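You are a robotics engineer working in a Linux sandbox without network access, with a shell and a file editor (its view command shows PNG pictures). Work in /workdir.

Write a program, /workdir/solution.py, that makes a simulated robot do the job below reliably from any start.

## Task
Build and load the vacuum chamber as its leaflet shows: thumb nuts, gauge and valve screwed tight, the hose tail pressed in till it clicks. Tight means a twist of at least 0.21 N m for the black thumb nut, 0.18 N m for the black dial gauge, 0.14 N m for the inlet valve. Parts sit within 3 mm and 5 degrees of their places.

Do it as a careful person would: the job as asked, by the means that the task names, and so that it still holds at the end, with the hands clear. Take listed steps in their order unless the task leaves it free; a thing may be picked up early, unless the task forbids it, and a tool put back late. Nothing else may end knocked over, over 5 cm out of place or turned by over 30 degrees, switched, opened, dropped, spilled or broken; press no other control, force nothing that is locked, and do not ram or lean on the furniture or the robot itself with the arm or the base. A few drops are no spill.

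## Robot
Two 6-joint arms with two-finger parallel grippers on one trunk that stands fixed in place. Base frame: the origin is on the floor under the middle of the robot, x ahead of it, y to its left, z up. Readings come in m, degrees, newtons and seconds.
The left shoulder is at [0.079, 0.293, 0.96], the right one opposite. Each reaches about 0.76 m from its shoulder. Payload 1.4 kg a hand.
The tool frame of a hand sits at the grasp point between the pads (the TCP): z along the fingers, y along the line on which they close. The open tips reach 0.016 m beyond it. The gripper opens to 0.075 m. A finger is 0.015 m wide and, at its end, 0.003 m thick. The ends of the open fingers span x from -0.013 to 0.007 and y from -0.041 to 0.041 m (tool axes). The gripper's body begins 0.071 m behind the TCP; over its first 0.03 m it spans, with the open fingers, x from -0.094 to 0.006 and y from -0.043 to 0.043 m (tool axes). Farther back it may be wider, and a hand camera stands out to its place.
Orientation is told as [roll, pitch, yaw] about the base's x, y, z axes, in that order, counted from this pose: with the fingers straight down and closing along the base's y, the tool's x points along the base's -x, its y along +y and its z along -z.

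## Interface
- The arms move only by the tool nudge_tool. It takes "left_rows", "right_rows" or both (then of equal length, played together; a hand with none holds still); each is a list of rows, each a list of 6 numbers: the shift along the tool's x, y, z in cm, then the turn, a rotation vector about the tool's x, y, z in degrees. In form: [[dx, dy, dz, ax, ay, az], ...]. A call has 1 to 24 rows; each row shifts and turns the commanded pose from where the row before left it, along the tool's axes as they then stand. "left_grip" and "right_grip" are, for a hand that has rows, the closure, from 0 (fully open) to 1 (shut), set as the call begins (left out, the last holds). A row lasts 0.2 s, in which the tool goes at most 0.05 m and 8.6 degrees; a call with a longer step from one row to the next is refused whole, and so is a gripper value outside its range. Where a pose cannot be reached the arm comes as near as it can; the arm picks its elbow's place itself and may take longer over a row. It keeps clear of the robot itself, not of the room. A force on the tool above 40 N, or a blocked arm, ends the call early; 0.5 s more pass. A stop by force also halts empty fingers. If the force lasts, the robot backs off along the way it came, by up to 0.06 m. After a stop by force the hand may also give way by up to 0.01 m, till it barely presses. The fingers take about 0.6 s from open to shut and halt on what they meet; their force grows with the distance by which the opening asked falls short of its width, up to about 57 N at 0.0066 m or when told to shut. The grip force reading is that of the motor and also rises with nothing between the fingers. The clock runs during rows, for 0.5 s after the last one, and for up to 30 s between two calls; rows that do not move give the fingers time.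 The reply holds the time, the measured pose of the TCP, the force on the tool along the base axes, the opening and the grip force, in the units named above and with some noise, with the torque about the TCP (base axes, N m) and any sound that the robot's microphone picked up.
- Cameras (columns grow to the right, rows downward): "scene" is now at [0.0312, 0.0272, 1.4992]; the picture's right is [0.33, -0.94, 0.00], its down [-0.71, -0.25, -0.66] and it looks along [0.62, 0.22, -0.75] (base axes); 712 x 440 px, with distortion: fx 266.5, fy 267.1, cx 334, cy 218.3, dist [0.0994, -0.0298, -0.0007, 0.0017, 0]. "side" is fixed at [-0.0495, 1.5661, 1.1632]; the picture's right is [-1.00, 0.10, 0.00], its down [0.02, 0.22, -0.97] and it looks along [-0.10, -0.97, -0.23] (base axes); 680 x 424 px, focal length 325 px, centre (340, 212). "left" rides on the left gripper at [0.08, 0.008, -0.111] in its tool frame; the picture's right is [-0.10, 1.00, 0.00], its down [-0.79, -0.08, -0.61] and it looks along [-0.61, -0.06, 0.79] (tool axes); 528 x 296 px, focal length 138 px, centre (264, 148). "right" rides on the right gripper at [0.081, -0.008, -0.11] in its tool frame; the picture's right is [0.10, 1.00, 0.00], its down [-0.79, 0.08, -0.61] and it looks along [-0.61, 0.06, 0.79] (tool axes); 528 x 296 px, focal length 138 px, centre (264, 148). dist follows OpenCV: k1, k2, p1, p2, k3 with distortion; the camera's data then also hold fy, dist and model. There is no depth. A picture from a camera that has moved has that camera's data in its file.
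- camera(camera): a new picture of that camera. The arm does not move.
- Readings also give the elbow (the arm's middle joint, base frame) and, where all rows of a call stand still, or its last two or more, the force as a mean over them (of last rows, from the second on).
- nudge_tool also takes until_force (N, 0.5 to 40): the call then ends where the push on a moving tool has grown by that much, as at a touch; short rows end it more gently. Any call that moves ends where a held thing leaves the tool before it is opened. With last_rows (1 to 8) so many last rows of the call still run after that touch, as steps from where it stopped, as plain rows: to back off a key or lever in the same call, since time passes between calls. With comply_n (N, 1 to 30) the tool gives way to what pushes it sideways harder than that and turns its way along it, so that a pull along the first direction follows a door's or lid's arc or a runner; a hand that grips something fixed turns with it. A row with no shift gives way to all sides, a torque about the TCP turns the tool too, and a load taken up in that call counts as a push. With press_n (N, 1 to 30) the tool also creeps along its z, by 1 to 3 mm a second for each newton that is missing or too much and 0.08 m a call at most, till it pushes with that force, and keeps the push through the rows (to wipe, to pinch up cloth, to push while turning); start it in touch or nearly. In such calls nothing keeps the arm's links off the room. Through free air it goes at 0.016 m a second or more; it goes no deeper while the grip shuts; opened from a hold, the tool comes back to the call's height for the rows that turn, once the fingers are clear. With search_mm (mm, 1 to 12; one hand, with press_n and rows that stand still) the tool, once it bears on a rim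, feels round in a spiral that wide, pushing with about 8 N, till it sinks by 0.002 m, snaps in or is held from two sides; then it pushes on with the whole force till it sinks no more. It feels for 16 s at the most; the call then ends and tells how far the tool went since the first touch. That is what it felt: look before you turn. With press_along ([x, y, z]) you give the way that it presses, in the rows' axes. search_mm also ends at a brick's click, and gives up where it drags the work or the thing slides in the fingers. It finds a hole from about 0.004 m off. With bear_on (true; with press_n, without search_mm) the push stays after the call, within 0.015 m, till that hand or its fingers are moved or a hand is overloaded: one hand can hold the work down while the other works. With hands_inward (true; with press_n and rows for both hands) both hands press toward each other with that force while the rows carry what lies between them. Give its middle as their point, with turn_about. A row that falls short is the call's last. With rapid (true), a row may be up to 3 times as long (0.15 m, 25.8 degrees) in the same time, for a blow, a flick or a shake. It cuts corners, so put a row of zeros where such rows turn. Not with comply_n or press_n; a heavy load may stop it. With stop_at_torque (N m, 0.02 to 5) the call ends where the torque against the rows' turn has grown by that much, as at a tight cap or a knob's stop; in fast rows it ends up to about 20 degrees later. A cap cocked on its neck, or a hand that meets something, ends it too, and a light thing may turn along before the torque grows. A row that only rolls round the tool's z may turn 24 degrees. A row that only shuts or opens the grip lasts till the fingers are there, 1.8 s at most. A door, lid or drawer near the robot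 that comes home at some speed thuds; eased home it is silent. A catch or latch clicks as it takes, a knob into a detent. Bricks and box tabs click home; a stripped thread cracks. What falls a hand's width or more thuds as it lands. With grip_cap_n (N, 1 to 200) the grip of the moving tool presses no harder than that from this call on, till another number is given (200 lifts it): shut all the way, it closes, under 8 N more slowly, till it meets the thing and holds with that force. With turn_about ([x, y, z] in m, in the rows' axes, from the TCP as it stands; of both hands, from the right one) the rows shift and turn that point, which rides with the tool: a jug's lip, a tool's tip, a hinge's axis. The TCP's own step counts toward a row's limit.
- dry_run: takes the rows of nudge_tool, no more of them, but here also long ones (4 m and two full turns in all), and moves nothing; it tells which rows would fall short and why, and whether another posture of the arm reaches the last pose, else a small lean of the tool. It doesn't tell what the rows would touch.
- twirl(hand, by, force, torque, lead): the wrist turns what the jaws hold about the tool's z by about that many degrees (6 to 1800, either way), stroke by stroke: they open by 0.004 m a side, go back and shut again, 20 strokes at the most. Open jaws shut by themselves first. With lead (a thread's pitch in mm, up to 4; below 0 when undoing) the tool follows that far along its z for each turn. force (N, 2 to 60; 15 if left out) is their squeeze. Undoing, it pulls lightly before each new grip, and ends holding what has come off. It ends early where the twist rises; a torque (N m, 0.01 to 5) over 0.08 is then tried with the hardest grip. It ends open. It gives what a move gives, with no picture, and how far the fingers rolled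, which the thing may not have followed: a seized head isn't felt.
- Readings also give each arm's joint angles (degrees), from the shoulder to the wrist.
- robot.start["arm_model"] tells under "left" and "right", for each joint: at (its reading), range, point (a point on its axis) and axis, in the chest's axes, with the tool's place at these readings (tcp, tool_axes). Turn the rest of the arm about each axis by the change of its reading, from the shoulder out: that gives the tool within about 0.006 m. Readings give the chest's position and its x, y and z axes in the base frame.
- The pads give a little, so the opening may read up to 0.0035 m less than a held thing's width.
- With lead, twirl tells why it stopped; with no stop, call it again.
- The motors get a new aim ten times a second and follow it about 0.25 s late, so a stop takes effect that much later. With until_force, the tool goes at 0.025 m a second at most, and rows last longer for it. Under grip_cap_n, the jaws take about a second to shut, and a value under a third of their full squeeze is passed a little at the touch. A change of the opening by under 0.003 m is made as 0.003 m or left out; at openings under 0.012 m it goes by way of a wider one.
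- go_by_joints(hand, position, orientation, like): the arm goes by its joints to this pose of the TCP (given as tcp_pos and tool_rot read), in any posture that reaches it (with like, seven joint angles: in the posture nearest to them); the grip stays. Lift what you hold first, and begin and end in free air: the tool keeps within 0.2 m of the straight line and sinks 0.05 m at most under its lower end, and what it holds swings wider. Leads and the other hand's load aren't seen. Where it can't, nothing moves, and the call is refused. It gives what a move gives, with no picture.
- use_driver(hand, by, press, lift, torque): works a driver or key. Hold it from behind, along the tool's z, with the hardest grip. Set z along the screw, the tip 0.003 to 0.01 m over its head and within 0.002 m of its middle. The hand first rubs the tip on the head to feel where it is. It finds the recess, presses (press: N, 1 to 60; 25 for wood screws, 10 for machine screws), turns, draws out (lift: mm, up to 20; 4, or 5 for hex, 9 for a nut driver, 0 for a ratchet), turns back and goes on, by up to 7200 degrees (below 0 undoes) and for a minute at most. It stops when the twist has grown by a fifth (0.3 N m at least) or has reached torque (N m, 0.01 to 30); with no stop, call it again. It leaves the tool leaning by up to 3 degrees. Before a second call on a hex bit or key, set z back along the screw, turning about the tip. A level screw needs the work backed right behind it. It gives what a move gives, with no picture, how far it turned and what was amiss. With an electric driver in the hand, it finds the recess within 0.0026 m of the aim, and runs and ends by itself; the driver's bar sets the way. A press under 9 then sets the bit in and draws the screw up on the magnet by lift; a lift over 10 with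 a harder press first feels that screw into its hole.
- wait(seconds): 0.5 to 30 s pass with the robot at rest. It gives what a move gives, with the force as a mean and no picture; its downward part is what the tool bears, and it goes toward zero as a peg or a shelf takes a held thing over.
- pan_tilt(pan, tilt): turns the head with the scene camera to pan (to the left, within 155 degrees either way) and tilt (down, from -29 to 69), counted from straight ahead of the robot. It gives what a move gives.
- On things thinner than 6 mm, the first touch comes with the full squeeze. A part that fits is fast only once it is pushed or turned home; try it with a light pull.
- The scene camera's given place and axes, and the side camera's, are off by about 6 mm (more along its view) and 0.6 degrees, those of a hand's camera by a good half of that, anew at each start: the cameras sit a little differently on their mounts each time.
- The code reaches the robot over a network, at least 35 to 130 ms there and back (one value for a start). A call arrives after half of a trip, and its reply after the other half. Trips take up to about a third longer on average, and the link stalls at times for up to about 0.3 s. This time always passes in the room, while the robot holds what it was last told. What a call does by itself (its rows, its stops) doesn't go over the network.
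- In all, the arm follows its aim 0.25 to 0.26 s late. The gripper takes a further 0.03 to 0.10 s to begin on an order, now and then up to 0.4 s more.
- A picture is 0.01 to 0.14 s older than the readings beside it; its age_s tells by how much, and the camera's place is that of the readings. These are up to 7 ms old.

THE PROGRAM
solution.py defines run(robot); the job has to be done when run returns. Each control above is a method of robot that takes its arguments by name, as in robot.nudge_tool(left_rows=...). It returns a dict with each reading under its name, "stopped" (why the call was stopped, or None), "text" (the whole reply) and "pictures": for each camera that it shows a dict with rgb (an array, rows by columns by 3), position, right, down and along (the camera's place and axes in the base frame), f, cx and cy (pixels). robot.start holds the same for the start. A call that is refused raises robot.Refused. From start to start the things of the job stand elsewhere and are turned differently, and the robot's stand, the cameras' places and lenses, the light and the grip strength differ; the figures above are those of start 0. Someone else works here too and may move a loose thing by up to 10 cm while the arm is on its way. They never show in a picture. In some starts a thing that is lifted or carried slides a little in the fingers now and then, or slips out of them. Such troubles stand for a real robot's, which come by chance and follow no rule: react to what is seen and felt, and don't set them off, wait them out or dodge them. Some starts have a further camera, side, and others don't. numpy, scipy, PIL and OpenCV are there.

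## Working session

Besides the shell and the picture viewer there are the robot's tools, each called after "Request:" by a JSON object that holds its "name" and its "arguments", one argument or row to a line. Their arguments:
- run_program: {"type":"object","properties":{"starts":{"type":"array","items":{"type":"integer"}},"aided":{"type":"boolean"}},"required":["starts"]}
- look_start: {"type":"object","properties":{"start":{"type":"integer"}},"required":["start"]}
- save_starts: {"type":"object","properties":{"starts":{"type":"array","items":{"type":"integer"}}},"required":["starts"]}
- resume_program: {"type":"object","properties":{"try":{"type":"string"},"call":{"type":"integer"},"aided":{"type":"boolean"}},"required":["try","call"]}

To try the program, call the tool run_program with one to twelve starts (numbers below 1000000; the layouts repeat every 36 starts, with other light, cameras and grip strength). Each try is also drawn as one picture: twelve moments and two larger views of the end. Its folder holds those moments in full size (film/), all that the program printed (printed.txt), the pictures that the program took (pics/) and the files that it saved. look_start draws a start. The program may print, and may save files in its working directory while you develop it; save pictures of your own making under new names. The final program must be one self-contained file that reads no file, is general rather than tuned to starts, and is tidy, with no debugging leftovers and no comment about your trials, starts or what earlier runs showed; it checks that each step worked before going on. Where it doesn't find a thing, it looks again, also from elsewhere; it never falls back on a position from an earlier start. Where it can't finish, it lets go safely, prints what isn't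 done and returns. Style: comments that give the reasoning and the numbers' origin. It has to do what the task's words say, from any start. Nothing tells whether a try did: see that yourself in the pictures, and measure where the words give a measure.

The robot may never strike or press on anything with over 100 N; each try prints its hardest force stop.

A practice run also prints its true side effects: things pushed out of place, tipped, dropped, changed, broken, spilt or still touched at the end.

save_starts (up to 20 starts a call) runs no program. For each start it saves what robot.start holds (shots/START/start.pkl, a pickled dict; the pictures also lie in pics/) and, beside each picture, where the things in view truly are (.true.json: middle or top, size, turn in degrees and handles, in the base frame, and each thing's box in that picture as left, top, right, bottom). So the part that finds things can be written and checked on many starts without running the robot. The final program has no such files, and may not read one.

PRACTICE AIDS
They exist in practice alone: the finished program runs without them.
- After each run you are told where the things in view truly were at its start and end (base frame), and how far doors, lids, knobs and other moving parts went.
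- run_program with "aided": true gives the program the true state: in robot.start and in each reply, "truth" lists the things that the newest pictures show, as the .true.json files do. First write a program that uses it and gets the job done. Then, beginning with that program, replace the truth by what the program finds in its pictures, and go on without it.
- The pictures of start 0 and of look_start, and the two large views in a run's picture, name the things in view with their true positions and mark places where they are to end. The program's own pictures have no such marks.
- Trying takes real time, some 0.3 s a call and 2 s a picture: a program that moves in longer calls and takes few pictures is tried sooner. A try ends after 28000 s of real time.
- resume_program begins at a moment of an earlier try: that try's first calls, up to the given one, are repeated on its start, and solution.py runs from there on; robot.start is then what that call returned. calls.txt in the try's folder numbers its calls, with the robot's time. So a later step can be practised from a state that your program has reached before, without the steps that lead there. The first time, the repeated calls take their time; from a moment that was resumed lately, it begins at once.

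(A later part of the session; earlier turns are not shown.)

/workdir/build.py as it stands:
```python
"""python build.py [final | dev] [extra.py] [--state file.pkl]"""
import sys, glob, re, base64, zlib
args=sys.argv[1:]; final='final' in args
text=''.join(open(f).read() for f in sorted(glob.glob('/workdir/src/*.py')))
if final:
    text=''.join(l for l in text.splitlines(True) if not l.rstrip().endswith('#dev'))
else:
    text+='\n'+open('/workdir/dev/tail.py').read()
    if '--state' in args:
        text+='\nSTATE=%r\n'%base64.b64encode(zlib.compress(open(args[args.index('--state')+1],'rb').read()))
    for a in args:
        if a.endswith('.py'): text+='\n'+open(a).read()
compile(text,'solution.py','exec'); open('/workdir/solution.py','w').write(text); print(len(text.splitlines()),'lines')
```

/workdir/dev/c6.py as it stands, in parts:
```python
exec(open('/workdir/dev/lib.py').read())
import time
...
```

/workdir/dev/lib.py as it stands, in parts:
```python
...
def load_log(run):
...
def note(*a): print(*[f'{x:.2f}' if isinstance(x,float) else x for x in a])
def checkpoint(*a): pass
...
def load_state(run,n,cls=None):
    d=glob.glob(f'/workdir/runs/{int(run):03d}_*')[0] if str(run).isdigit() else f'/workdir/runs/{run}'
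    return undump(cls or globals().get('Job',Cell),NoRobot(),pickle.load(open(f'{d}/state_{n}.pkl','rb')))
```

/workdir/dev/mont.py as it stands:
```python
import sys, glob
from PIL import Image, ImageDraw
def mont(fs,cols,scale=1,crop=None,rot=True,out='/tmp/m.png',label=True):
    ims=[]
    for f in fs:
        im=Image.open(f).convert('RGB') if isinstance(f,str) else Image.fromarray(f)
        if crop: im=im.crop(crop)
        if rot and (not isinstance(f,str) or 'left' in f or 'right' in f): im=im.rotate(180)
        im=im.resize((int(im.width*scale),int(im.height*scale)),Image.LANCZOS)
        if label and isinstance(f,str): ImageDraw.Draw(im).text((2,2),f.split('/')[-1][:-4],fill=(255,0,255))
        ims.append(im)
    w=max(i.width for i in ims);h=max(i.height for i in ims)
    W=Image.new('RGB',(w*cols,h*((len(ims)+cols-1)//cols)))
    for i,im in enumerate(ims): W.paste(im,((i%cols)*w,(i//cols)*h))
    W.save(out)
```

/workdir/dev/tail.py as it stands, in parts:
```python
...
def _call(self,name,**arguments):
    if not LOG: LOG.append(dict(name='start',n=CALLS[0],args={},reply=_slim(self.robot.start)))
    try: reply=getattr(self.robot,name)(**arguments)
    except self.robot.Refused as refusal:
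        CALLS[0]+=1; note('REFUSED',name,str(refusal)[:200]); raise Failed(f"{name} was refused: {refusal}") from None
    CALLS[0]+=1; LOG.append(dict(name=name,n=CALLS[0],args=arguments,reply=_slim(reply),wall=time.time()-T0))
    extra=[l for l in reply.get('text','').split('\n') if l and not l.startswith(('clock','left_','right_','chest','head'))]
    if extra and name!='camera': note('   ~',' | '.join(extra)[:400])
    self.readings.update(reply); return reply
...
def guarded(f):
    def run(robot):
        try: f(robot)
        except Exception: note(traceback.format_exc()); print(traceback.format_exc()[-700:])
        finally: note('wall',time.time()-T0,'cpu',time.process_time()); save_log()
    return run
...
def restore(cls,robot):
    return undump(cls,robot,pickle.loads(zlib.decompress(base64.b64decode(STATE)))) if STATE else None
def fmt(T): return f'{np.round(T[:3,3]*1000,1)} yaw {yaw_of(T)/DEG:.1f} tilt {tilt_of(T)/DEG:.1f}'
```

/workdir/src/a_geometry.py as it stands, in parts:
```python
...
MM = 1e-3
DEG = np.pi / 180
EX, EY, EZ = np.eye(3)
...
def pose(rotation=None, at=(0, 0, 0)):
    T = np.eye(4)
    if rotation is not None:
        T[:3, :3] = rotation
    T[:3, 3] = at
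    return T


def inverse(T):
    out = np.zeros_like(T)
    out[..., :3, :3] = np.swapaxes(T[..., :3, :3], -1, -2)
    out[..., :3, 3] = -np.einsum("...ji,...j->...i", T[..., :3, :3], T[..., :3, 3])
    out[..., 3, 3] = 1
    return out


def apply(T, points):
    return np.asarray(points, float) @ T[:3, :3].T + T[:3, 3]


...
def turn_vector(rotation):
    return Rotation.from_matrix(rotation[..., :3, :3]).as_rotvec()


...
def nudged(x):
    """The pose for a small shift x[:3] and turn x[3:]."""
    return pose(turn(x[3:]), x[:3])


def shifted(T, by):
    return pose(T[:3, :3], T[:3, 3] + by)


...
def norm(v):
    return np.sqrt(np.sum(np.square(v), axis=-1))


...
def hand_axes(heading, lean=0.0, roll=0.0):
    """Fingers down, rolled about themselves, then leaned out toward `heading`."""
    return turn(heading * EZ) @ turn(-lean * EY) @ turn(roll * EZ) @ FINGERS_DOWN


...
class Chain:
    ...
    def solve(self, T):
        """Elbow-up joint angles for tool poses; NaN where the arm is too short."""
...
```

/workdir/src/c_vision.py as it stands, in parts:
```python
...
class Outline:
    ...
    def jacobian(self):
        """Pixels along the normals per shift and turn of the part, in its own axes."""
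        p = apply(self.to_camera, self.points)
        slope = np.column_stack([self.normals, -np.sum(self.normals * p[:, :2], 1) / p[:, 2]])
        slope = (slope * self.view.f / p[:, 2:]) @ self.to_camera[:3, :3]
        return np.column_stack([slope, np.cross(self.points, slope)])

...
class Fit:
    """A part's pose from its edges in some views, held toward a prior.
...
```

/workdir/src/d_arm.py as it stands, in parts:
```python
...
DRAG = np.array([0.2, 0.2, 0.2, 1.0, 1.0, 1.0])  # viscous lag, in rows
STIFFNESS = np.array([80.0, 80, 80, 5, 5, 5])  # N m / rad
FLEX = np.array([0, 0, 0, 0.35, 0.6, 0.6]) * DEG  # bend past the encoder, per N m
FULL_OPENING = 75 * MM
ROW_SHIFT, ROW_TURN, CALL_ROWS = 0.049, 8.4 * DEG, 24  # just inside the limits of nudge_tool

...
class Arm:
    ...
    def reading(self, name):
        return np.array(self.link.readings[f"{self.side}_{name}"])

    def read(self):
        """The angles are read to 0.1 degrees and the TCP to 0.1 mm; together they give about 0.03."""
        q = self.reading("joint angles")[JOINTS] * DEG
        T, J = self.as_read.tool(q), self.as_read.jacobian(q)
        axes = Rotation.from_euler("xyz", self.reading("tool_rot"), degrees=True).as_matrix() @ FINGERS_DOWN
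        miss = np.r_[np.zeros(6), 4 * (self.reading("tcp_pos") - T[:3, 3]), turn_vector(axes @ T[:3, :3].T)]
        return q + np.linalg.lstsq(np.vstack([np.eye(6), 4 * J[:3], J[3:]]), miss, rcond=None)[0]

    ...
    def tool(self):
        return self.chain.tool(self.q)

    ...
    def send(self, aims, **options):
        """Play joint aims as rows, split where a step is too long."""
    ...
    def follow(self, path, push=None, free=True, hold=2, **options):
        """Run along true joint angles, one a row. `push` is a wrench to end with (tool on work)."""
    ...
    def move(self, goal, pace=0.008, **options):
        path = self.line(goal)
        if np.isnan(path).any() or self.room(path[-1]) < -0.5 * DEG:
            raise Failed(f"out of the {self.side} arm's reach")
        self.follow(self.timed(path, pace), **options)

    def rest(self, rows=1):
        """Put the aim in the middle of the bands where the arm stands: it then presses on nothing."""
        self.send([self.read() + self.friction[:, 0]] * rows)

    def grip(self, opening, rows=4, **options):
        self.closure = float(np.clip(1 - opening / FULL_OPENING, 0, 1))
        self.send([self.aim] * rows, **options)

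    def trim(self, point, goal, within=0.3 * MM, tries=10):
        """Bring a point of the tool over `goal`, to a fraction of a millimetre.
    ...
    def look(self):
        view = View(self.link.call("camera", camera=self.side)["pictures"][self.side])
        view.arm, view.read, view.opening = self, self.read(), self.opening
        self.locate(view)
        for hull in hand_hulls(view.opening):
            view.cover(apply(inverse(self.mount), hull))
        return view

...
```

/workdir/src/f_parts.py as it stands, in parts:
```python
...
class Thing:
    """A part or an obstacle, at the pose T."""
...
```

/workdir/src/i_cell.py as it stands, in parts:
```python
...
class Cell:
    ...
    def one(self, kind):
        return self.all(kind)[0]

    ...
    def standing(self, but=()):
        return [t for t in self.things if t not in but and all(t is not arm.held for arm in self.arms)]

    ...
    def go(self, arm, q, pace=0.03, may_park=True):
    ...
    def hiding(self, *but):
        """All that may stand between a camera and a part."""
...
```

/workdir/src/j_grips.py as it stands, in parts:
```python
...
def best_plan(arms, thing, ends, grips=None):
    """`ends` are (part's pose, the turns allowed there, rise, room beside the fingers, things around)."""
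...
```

```bash
cd /workdir; cat runs/013_start0/notes.txt | cut -c1-150 | head -40; cat > dev/t4.py <<'E'
def _t(robot):
    c=restore(Cell,robot); l,r=c.arms; link=c.link
    def wr(a): return np.r_[a.reading('contact_force'),a.reading('moment')]
    def tq(a): return a.as_read.jacobian(a.read()).T@wr(a)
    P=pose(hand_axes(-25*DEG,20*DEG),(.37,.13,.785)); c.go(l,l.chain.solve(shifted(P,.04*EZ))); l.grip(0); l.move(P)
    tip=np.array([.007,0,.016])
    note('arrive',(l.tool[:3,3]-P[:3,3])*1000)
    for d in ((2,0),(0,2),(-1,-1),(.6,-.6),(-3,1)):
        goal=l.tool[:3,3]+np.r_[d,0]*MM; n=CALLS[0]; ok=l.trim(np.zeros(3),goal); note('trim',d,ok,CALLS[0]-n,(l.tool[:3,3]-goal)*1000)
    for k in range(4):
        q=l.q; q2=q.copy(); q2[1]+=(1.5 if k%2==0 else -1.5)*DEG; l.follow(np.linspace(q,q2,5)[1:]); note('J2 only',(l.q-q2)/DEG)
    for d in ((4,0,0),(0,4,0),(0,0,-4),(-4,-4,4),(8,0,0),(-8,0,0)):
        G=shifted(l.tool,np.array(d)*MM); l.move(G,.003); note('small',d,(l.tool[:3,3]-G[:3,3])*1000)
    for k in range(12):
        a=l.aim.copy(); a[1]+=1.0*DEG; l.send([a]*3); note('J2',(l.aim-l.read())/DEG,apply(l.tool,tip)*1000,tq(l),wr(l))
    for j in (0,2,3,4,5):
        a=l.aim.copy(); b=a.copy(); b[j]+=(3 if j>2 else 1)*DEG; l.send([b]*4); note('J',j+1,(l.aim-l.read())/DEG,apply(l.tool,tip)*1000,tq(l),wr(l)); l.send([a]*2)
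    l.rest(); l.move(shifted(P,.04*EZ))
    base=c.one('base'); t=time.process_time()
    p=best_plan([l],base,[(base.T,[0],.16,.005,c.standing()),(shifted(base.T,-.09*EX),[0],.16,.005,c.standing([base])+[Thing('base',shifted(base.T,-.09*EX))])])
    note('plan',p.cost,p.grip.lean/DEG,fmt(p.grip.T),time.process_time()-t)
    l.grip(.0126); G=base.T@p.grip.T; c.go(l,l.chain.solve(shifted(G,.16*EZ)))
    for h in (.16,.03):
        v=c.look(l); f=Fit([v],base.solids,base.T,(4,4,2,.3,.3,1),c.hiding(base)[:-2],reaches=(6,4,3,2,1.5,1.5)); note('base',fmt(f.T),f.match,f.seen); base.T=f.T; G=base.T@p.grip.T
        l.move(shifted(G,(.03 if h>.1 else 0)*EZ),.012); note('at',(l.tool[:3,3]-G[:3,3])*1000)
    l.grip(0); note('opening',l.opening*1000,l.reading('finger_force'),(l.tool[:3,3]-G[:3,3])*1000); checkpoint(c,'base gripped')
    for F in (2,4,6,8,10):
        l.follow(np.tile(l.chain.solve(G),(3,1)),push=np.array([-F,0,0,0,0,0.])); note('pull',F,(l.tool[:3,3]-G[:3,3])*1000,turn_vector(l.tool@inverse(G))/DEG,(l.aim-l.read())/DEG,wr(l))
    l.rest(2); c.look(l)
run=guarded(_t)
E
python build.py dev/t4.py --state runs/013_start0/state_36.pkl
```

```text
   1    ~ left joints allow a turn about the tool's z of: [120.0, -120.0]
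   2    ~ right joints allow a turn about the tool's z of: [120.0, -120.0]
   5    ~ left joints allow a turn about the tool's z of: [100.0, -150.0]
   7    ~ left joints allow a turn about the tool's z of: [90.0, -150.0]
   9    ~ left joints allow a turn about the tool's z of: [80.0, -150.0]
  11    ~ left joints allow a turn about the tool's z of: [40.0, -200.0]
  13    ~ left joints allow a turn about the tool's z of: [200.0, -50.0]
  14    ~ left joints allow a turn about the tool's z of: [190.0, -50.0]
  16    ~ left joints allow a turn about the tool's z of: [120.0, -120.0]
  18    ~ left joints allow a turn about the tool's z of: [110.0, -130.0]
  20    ~ left joints allow a turn about the tool's z of: [120.0, -120.0]
  21    ~ right joints allow a turn about the tool's z of: [150.0, -100.0]
  23    ~ right joints allow a turn about the tool's z of: [150.0, -90.0]
  25    ~ right joints allow a turn about the tool's z of: [150.0, -80.0]
  27    ~ right joints allow a turn about the tool's z of: [200.0, -40.0]
  29    ~ right joints allow a turn about the tool's z of: [50.0, -200.0]
  30    ~ right joints allow a turn about the tool's z of: [50.0, -190.0]
  32    ~ right joints allow a turn about the tool's z of: [120.0, -120.0]
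  34    ~ right joints allow a turn about the tool's z of: [140.0, -110.0]
  36    ~ right joints allow a turn about the tool's z of: [120.0, -120.0]
  36 CHECKPOINT survey wall 83 clock 71.10
  36 base [513.5 113.6 740.5] yaw -82.3 tilt 0.2
  36 tray [ 377.6 -184.2  740.7] yaw -81.8 tilt 0.0
  36 lid [606.3 -97.9 751.1] yaw -80.1 tilt 0.0
  36 red gasket [677.3 485.  739.9] yaw 0.0 tilt 0.0
  36 black gasket [457.2 459.  752. ] yaw 0.0 tilt 0.0
  36 cradle [493.1 264.9 740.1] yaw 25.4 tilt 0.0
  36 sinker [395.6 313.4 739.9] yaw 85.7 tilt 0.0
  36 tube [609.9 301.8 739.8] yaw -0.0 tilt 0.0
  36 nut [339.  354.8 740.4] yaw 0.0 tilt 0.0
  36 nut [353.1 233.4 740.5] yaw 0.0 tilt 0.0
  36 nut [679.9  40.4 739.8] yaw 0.0 tilt 0.0
  36 washer [361.8 -74.  766.6] yaw -81.8 tilt 0.0
  36 washer [ 369.7 -129.1  766.6] yaw -81.8 tilt 0.0
  36 washer [ 377.6 -184.2  766.7] yaw -81.8 tilt 0.0
  36 ring [ 385.5 -239.4  766.7] yaw -81.8 tilt 0.0
  36 ring [ 393.4 -294.5  766.7] yaw -81.8 tilt 0.0
  36 gauge [427.5 -70.6 758.7] yaw -81.8 tilt 0.0
  36 valve [ 435.7 -127.6  758.7] yaw -81.8 tilt 0.0
  36 tail [ 441.9 -171.   758.7] yaw -81.8 tilt 0.0
1642 lines
```

Request:
{"name": "resume_program", "arguments": {
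  "try": "013_start0",
  "call": 36
}}

```text
start 0: the program ran to its end; ended at 186 s after 76 calls; force stops 0; side effects: vc base is still touched; picture: runs/014_start0/film.png
truly, at the start (base frame, m): chamber base middle [0.515, 0.11, 0.82], turned -83.0 degrees; flat black gasket middle [0.462, 0.455, 0.754], turned -86.0 degrees; red rim gasket middle [0.682, 0.48, 0.745], turned -173.0 degrees; clear chamber tube middle [0.613, 0.297, 0.795], turned 98.0 degrees; white blank cradle middle [0.496, 0.261, 0.75], turned -155.0 degrees; steel sinker weight middle [0.4, 0.31, 0.752], turned -95.0 degrees; chamber lid middle [0.621, -0.1, 0.76], turned -80.0 degrees; maple pen blank middle [0.449, -0.217, 0.785], turned -82.0 degrees; maple pen blank middle [0.455, -0.261, 0.785], turned -82.0 degrees; maple pen blank middle [0.461, -0.306, 0.785], turned -82.0 degrees; wide steel washer middle [0.363, -0.077, 0.767], turned -82.0 degrees; wide steel washer middle [0.37, -0.133, 0.767], turned -82.0 degrees; wide steel washer middle [0.378, -0.188, 0.767], turned -82.0 degrees; blue sealing ring middle [0.386, -0.244, 0.767], turned -82.0 degrees; blue sealing ring middle [0.393, -0.299, 0.767], turned -82.0 degrees; black thumb nut middle [0.343, 0.351, 0.747], turned 45.0 degrees
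truly, at the end (base frame, m): chamber base middle [0.513, 0.11, 0.82], turned -83.0 degrees; flat black gasket middle [0.462, 0.455, 0.754], turned -86.0 degrees; red rim gasket middle [0.682, 0.48, 0.745], turned -173.0 degrees; clear chamber tube middle [0.613, 0.297, 0.795], turned 98.0 degrees; white blank cradle middle [0.496, 0.261, 0.75], turned -155.0 degrees; steel sinker weight middle [0.4, 0.31, 0.752], turned -95.0 degrees; chamber lid middle [0.621, -0.1, 0.76], turned -80.0 degrees; maple pen blank middle [0.449, -0.217, 0.785], turned -82.0 degrees; maple pen blank middle [0.455, -0.261, 0.785], turned -82.0 degrees; maple pen blank middle [0.461, -0.306, 0.785], turned -82.0 degrees; wide steel washer middle [0.363, -0.077, 0.767], turned -82.0 degrees; wide steel washer middle [0.37, -0.133, 0.767], turned -82.0 degrees; wide steel washer middle [0.378, -0.188, 0.767], turned -82.0 degrees; blue sealing ring middle [0.386, -0.244, 0.767], turned -82.0 degrees; blue sealing ring middle [0.393, -0.299, 0.767], turned -82.0 degrees; black thumb nut middle [0.343, 0.351, 0.747], turned 45.0 degrees
```

```bash
cd /workdir; sed -i "s/if l and not l.startswith(('clock','left_','right_','chest','head'))\]/if l and not l.startswith(('clock','left_','right_','chest','head','left joints','right joints'))]/" dev/tail.py; grep -v "joints allow" runs/014_start0/notes.txt | cut -c1-220
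```

```text
  40 arrive [-0.77  1.32 -0.84]
  46 trim (2, 0) True 6 [ 0.14 -0.02  0.27]
  51 trim (0, 2) True 5 [-0.06  0.27 -0.04]
  53 trim (-1, -1) True 2 [ 0.12 -0.09 -0.15]
  58 trim (0.6, -0.6) True 5 [-0.04 -0.03  0.22]
  64 trim (-3, 1) True 6 [ 0.18 -0.08 -0.54]
  65 J2 only [-0.   -0.19 -0.06  0.09 -0.   -0.  ]
  66 J2 only [-0.08  0.43  0.09 -0.11 -0.05  0.01]
  67 J2 only [-0.09 -0.41 -0.09  0.1   0.04  0.01]
  68 J2 only [ 0.06  0.48  0.06 -0.08 -0.03  0.03]
  69 small (4, 0, 0) [ 3.68 -1.66  3.26]
  70 small (0, 4, 0) [-2.07  1.29 -2.23]
  71 small (0, 0, -4) [-1.06  0.38  0.78]
  72 small (-4, -4, 4) [-3.25  3.04 -3.12]
  73 small (8, 0, 0) [0.56 0.26 0.36]
  74 small (-8, 0, 0) [-1.38  2.23 -2.63]
  75 J2 [ 0.14  0.5  -0.19 -0.14 -0.12  0.09] [362.79 140.51 761.09] [ 0.1   0.02  0.18  0.14 -0.05  0.01] [-0.6   0.    0.3   0.    0.02  0.  ]
  76 J2 [ 0.05  1.   -0.19 -0.19 -0.18  0.05] [360.92 141.05 758.2 ] [-0.19  0.19  0.67  0.41  0.12 -0.01] [-1.4   1.3   0.4   0.01 -0.04  0.02]
  77 J2 [ 0.13  1.02 -0.18 -0.26 -0.08  0.09] [357.6  143.   752.48] [ 0.1  -0.14  0.15  0.17 -0.02  0.  ] [-0.8   0.1   0.9   0.03 -0.01  0.  ]
  78 J2 [ 0.13  1.02 -0.18 -0.26 -0.08  0.09] [354.33 144.73 746.73] [-0.23 -0.08  0.31  0.28  0.14 -0.03] [-0.7   1.1   1.    0.03  0.    0.01]
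  79 J2 [-0.02  1.03 -0.17 -0.27 -0.19  0.06] [350.69 145.92 741.17] [ 0.21 -0.13  0.22  0.21 -0.11  0.02] [-1.1  -0.1   1.   -0.01  0.   -0.01]
  80 J2 [ 0.04  1.95 -0.17 -0.34 -0.17  0.14] [350.32 146.56 740.7 ] [ 0.01 -1.02  0.    0.42 -0.03  0.01] [-1.6   0.8   4.5  -0.01  0.03  0.  ]
  81 J2 [ 0.1   2.89 -0.12 -0.38 -0.18  0.12] [350.45 146.95 740.53] [-0.08 -2.58 -0.48  0.71  0.01  0.03] [-2.6   1.5  10.4   0.01  0.06  0.03]
  82 J2 [ 0.09  3.7   0.21 -0.85 -0.18  0.12] [350.22 146.98 740.38] [-0.33 -3.34 -0.54  0.93  0.17 -0.03] [-3.3   2.8  13.4   0.   -0.02  0.01]
  83 J2 [ 0.04  4.38  0.78 -1.58 -0.27  0.14] [350.11 147.01 740.25] [-0.11 -4.56 -0.84  1.23  0.03 -0.02] [-4.6   2.8  18.1  -0.03  0.   -0.01]
  84 J2 [ 0.04  5.23  1.   -1.86 -0.27  0.14] [349.98 147.11 740.01] [-0.11 -6.11 -1.92  1.08 -0.01 -0.  ] [-3.9   2.4  22.7  -0.04  0.06  0.  ]
  85 J2 [-0.01  6.05  1.34 -2.34 -0.28  0.11] [349.64 146.92 739.97] [ 0.25 -7.12 -2.14  1.35 -0.14  0.04] [-5.3   1.9  26.6   0.    0.04  0.  ]
  86 J2 [ 0.08  6.52  1.73 -2.86 -0.28  0.16] [348.66 148.13 738.16] [-0.4  -7.94 -2.6   1.34  0.14 -0.06] [-4.2   3.6  29.1  -0.07  0.03 -0.02]
  87 J 1 [ 0.64  6.58  1.74 -2.86 -0.57  0.14] [348.19 146.43 738.54] [-0.5  -7.84 -2.57  1.35  0.24 -0.07] [-4.    3.8  28.8  -0.02  0.04  0.  ]
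  89 J 3 [-0.03  6.61  3.01 -3.35 -0.58  0.16] [349.06 148.22 739.47] [ 0.01 -9.04 -4.35  0.54  0.02 -0.03] [-1.5   0.8  30.4   0.03  0.07 -0.02]
  91 J 4 [-0.03  6.65  2.13 -0.47 -0.58  0.15] [349.53 147.95 740.05] [-0.18 -8.59 -4.06  0.54  0.18 -0.09] [-1.4   1.5  28.9   0.05  0.   -0.05]
  93 J 5 [-0.04  6.57  2.14 -3.35  2.13  0.15] [350.25 148.6  739.7 ] [ 0.81 -7.98 -2.94  1.15 -0.38  0.08] [-5.   -0.1  28.6  -0.01  0.05 -0.02]
  95 J 6 [-0.06  6.51  2.18 -3.46 -0.77  2.05] [349.3  147.47 739.44] [-0.41 -8.39 -3.04  1.24  0.25 -0.2 ] [-3.5   3.6  30.1   0.    0.02 -0.12]
  98 plan 3.54 47.00 [-28.4  35.6  29.8] yaw 30.0 tilt 133.0 0.29
 101 base [513.2 112.6 740.6] yaw -82.4 tilt 0.4 0.86 0.55
 102 at [ 0.15 -0.79 32.91]
 103 base [513.  112.  740.7] yaw -82.4 tilt 0.5 0.72 0.67
 104 at [-1.71 -0.31 -1.22]
 105 opening 4.60 57.2 [ 0.24  1.02 -0.93]
 105 CHECKPOINT base gripped wall 104 clock 174.00
 106 pull 2 [-0.05  2.78 -1.36] [0.49 0.21 0.53] [-0.17  0.48 -0.73  5.35 -2.91  0.43] [ 0.2  -2.8   0.1   0.15 -0.38  0.46]
 107 pull 4 [-1.75 -0.37 -1.31] [0.59 0.47 0.12] [ 0.87 -0.79 -0.08  7.08 -4.44  0.91] [ 5.7  -2.1   0.7   0.16 -0.29  0.38]
 108 pull 6 [-3.86  1.16 -2.81] [0.44 1.11 0.42] [ 0.07  1.1   2.41 11.5  -5.82  2.27] [ 8.   -1.9   0.6   0.31 -0.23  0.42]
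 109 pull 8 [-6.01  0.88 -2.67] [0.51 2.68 0.22] [ 0.32  1.31  2.05 13.48 -7.03  2.3 ] [ 8.1  -1.5   0.9   0.24 -0.37  0.36]
 110 pull 10 [-8.13  1.   -3.18] [0.24 2.76 0.19] [ 0.6   0.02  4.08 18.62 -8.28  3.02] [15.1  -2.8  -0.3   0.36 -0.29  0.43]
 112 wall 116.92 cpu 1.32
```

```bash
cd /workdir; cat > /tmp/a.py <<'E'
exec(open('/workdir/dev/lib.py').read())
c=load_state('013_start0',36); L=load_log('014_start0'); a=c.arms[0]; T=a.as_read.tool(a.aim); X=[];Y=[];N=[]
for l in L[1:]:
    if l['name']=='nudge_tool' and 'left_rows' in l['args']:
        for r in l['args']['left_rows']: T=T@nudged(np.array(r)*np.repeat([.01,DEG],3))
        c.link.readings.update(l['state']); q=a.read(); W=np.r_[a.reading('contact_force'),a.reading('moment')]
        X.append(a.as_read.solve(T)-q); Y.append(a.as_read.jacobian(q).T@W); N.append(l['n'])
X=np.array(X);Y=np.array(Y)
for j in range(6):
    p=np.polyfit(X[:,j],Y[:,j],1); print(j+1,p.round(2),(Y[:,j]-np.polyval(p,X[:,j])).std().round(2))
for n,x,y in list(zip(N,X,Y))[-7:]: print(n,x/DEG,y)
print([k for k in L[-3]['reply']], L[-20]['reply']['text'])
E
python /tmp/a.py
```

```text
1 [-53.91  -0.01] 0.3
2 [-68.37  -0.08] 0.73
3 [-75.99  -0.26] 0.49
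4 [-11.87   0.21] 0.28
5 [-6.69 -0.  ] 0.11
6 [-7.15  0.01] 0.05
105 [-0.01  0.04 -0.18 -0.12 -0.46  0.11] [ 0.58 -0.61 -0.61 -0.31  0.11  0.18]
106 [-0.17  0.48 -0.73  5.35 -2.91  0.43] [ 0.88 -0.53 -0.64 -0.5   0.04  0.1 ]
107 [ 0.87 -0.79 -0.08  7.08 -4.44  0.91] [-0.25 -1.78 -2.7  -1.57  0.42 -0.12]
108 [ 0.07  1.1   2.41 11.5  -5.82  2.27] [-0.75 -2.09 -3.42 -1.94  0.73 -0.2 ]
109 [ 0.32  1.31  2.05 13.48 -7.03  2.3 ] [-0.9  -2.38 -3.66 -2.14  0.7  -0.3 ]
110 [ 0.6   0.02  4.08 18.62 -8.28  3.02] [-1.44 -3.12 -5.89 -3.43  1.15 -0.47]
111 [ 0.14 -0.07  0.19  0.7  -0.08  0.11] [ 0.43  0.02  0.15 -0.05  0.08  0.1 ]
['stopped', 'text', 'clock', 'left_tcp_pos', 'left_tool_rot', 'left_contact_force', 'left_moment', 'left_opening', 'left_finger_force', 'left_joint angles', 'left_elbow', 'right_tcp_pos', 'right_tool_rot', 'right_contact_force', 'right_moment', 'right_opening', 'right_finger_force', 'right_joint angles', 'right_elbow', "left joints allow a turn about the tool's z of", 'chest position', 'chest axes', 'head pan, tilt', 'pictures'] clock: 152.2
left_tcp_pos: [0.3556, 0.1483, 0.7533]
left_tool_rot: [0.6, -10.1, -27.6]
left_contact_force: [-5.0, -0.1, 28.6]
left_mean force: [-4.42, 0.53, 28.56]
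left_moment: [-0.01, 0.05, -0.02]
left_opening: 0.0
left_finger_force: 39.2
left_joint angles: [27.5, 32.6, 0.0, 118.4, 19.0, 90.6, -0.1]
left_elbow: [0.2039, 0.2252, 1.183]
right_tcp_pos: [0.24, -0.5612, 1.0591]
right_tool_rot: [-0.2, -25.0, -54.7]
right_contact_force: [0.3, -1.7, 0.6]
right_mean force: [0.85, -0.91, 0.88]
right_moment: [0.02, 0.03, 0.06]
right_opening: 0.075
right_finger_force: 0.0
right_joint angles: [-55.4, -1.4, 0.0, 88.7, 67.7, 89.9, -0.6]
right_elbow: [0.0683, -0.3111, 1.224]
left joints allow a turn about the tool's z of: [120.0, -120.0]
chest position: [-0.0002, -0.0002, 0.9601]
chest axes: [[1.0, 0.0, 0.0004], [0.0, 1.0, 0.0001], [-0.0004, -0.0001, 1.0]]
head pan, tilt: [4.1, 55.0]
```

```bash
cd /workdir; sed -i 's/STIFFNESS = np.array(\[80.0, 80, 80, 5, 5, 5\])/STIFFNESS = np.array([80.0, 80, 80, 10, 10, 10])/' src/d_arm.py; cat > /tmp/a.py <<'E'
exec(open('/workdir/dev/lib.py').read())
c=load_state('013_start0',36); L=load_log('014_start0'); a=c.arms[0]; T=a.as_read.tool(a.aim); print(a.friction.T/DEG); q0=a.read()
for l in L[1:]:
    if l['name']=='nudge_tool' and 'left_rows' in l['args']:
        A=[]
        for r in l['args']['left_rows']: T=T@nudged(np.array(r)*np.repeat([.01,DEG],3)); A.append(a.as_read.solve(T))
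        c.link.readings.update(l['state']); q=a.read()
        if len(A)>3 and norm(A[-1]-A[-2])>1e-4: print(l['n'],len(A),'moved',np.round((q-q0)/DEG,1),'lag',np.round((A[-2]-q)/DEG,2),'end',np.round((A[-1]-q)/DEG,2))
        q0=q
E
python /tmp/a.py
```

```text
[[-0.05 -0.11 -0.18 -0.2   0.19 -0.04]
 [ 0.6   1.2   1.14  1.21  1.02  0.88]]
40 11 moved [-0.3  5.7  3.  -8.2  0.2 -0.5] lag [-0.58  1.07  0.8  -1.24  1.19 -0.59] end [ 0.02 -0.13 -0.34 -0.06  0.17  0.29]
65 8 moved [-0.   1.3 -0.1  0.1 -0.  -0. ] lag [-0.05  1.28 -0.2  -0.5   0.43 -0.13] end [-0.05  0.08 -0.2  -0.15  0.2  -0.04]
66 8 moved [-0.1 -1.1  0.1 -0.1 -0.   0. ] lag [ 0.03 -1.66 -0.35 -1.14  0.48 -0.14] end [ 0.03 -0.46 -0.35  0.05  0.24 -0.06]
67 8 moved [-0.1  1.1 -0.1  0.1  0.   0. ] lag [ 0.04  1.43 -0.17 -0.52  0.38 -0.14] end [ 0.04  0.18 -0.17 -0.16  0.15 -0.05]
68 8 moved [ 0.1 -1.   0.1 -0.1 -0.   0. ] lag [-0.11 -1.8  -0.32 -1.17  0.46 -0.15] end [-0.11 -0.52 -0.32  0.02  0.23 -0.07]
69 7 moved [-0.3  0.3 -1.4  0.3 -0.  -0.3] lag [-0.67  1.31 -0.99  1.21 -0.93 -0.88] end [-0.07  0.01  0.13  0.02  0.1   0.  ]
70 7 moved [-0.5 -0.2  1.  -0.5  0.  -0.4] lag [-0.71 -1.68  0.68 -0.96 -1.06 -1.07] end [-0.11 -0.37 -0.44  0.23 -0.04 -0.19]
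71 7 moved [ 0.   0.3  0.5 -0.9 -0.   0. ] lag [-0.07  1.38  0.8  -1.19  0.43 -0.14] end [-0.07  0.07 -0.32 -0.    0.2  -0.06]
72 8 moved [ 0.7 -0.7  0.7  0.8  0.4  0.8] lag [ 0.7  -1.61  0.71  1.06  1.15  0.87] end [ 0.1  -0.3  -0.41 -0.13  0.13 -0.02]
73 8 moved [-0.6  0.9 -1.6  0.3 -0.2 -0.8] lag [-0.51  1.36 -1.41  1.56 -0.86 -0.67] end [ 0.1   0.03 -0.3   0.38  0.16  0.21]
74 8 moved [ 0.5 -0.7  1.9 -0.6  0.5  0.5] lag [ 0.75 -1.85  0.91 -1.28  0.95  0.97] end [ 0.14 -0.5  -0.21 -0.08 -0.08  0.09]
98 14 moved [  0.2 -10.6  -2.3   5.5  -1.8  -0.5] lag [ 0.56 -1.73 -0.75  1.14 -0.95 -0.75] end [-0.04 -0.36  0.37 -0.08  0.08  0.13]
100 16 moved [-17.5   9.5 -31.2   3.6 -30.7 -34.2] lag [-0.52  1.42 -1.39 -1.3  -0.69 -0.69] end [ 0.09  0.06 -0.3  -0.09  0.33  0.2 ]
102 16 moved [  0.3  12.2  11.1 -23.3   0.5   0.5] lag [ 0.53  1.63  1.09 -1.65  0.98  0.77] end [-0.07  0.24 -0.   -0.44 -0.04 -0.1 ]
104 8 moved [-0.1  4.5  1.  -5.2 -0.4 -0. ] lag [-0.59  1.41  0.92 -1.65 -0.79  0.37] end [ 0.01  0.02 -0.19 -0.43  0.23  0.14]
106 6 moved [-0.2  0.  -0.1  0.3 -0.1  0. ] lag [-0.22  0.43 -0.84  4.42 -2.61  0.26] end [-0.17  0.48 -0.73  5.35 -2.91  0.43]
107 7 moved [ 0.4 -0.  -0.1  0.5  0.  -0.1] lag [ 0.78 -0.9  -0.29  5.22 -3.83  0.58] end [ 0.87 -0.79 -0.08  7.08 -4.44  0.91]
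108 7 moved [-0.2 -0.   0.2  0.2 -0.1  0.3] lag [-0.06  0.94  2.1   8.7  -4.91  1.77] end [ 0.07  1.1   2.41 11.5  -5.82  2.27]
109 8 moved [-0.   0.2 -1.3  2.7 -0.3 -0. ] lag [ 0.14  1.09  1.63  9.75 -5.82  1.64] end [ 0.32  1.31  2.05 13.48 -7.03  2.3 ]
110 8 moved [-0.1 -0.2  0.7 -0.5 -0.3  0.1] lag [ 0.38 -0.26  3.56 13.97 -6.76  2.2 ] end [ 0.6   0.02  4.08 18.62 -8.28  3.02]
```

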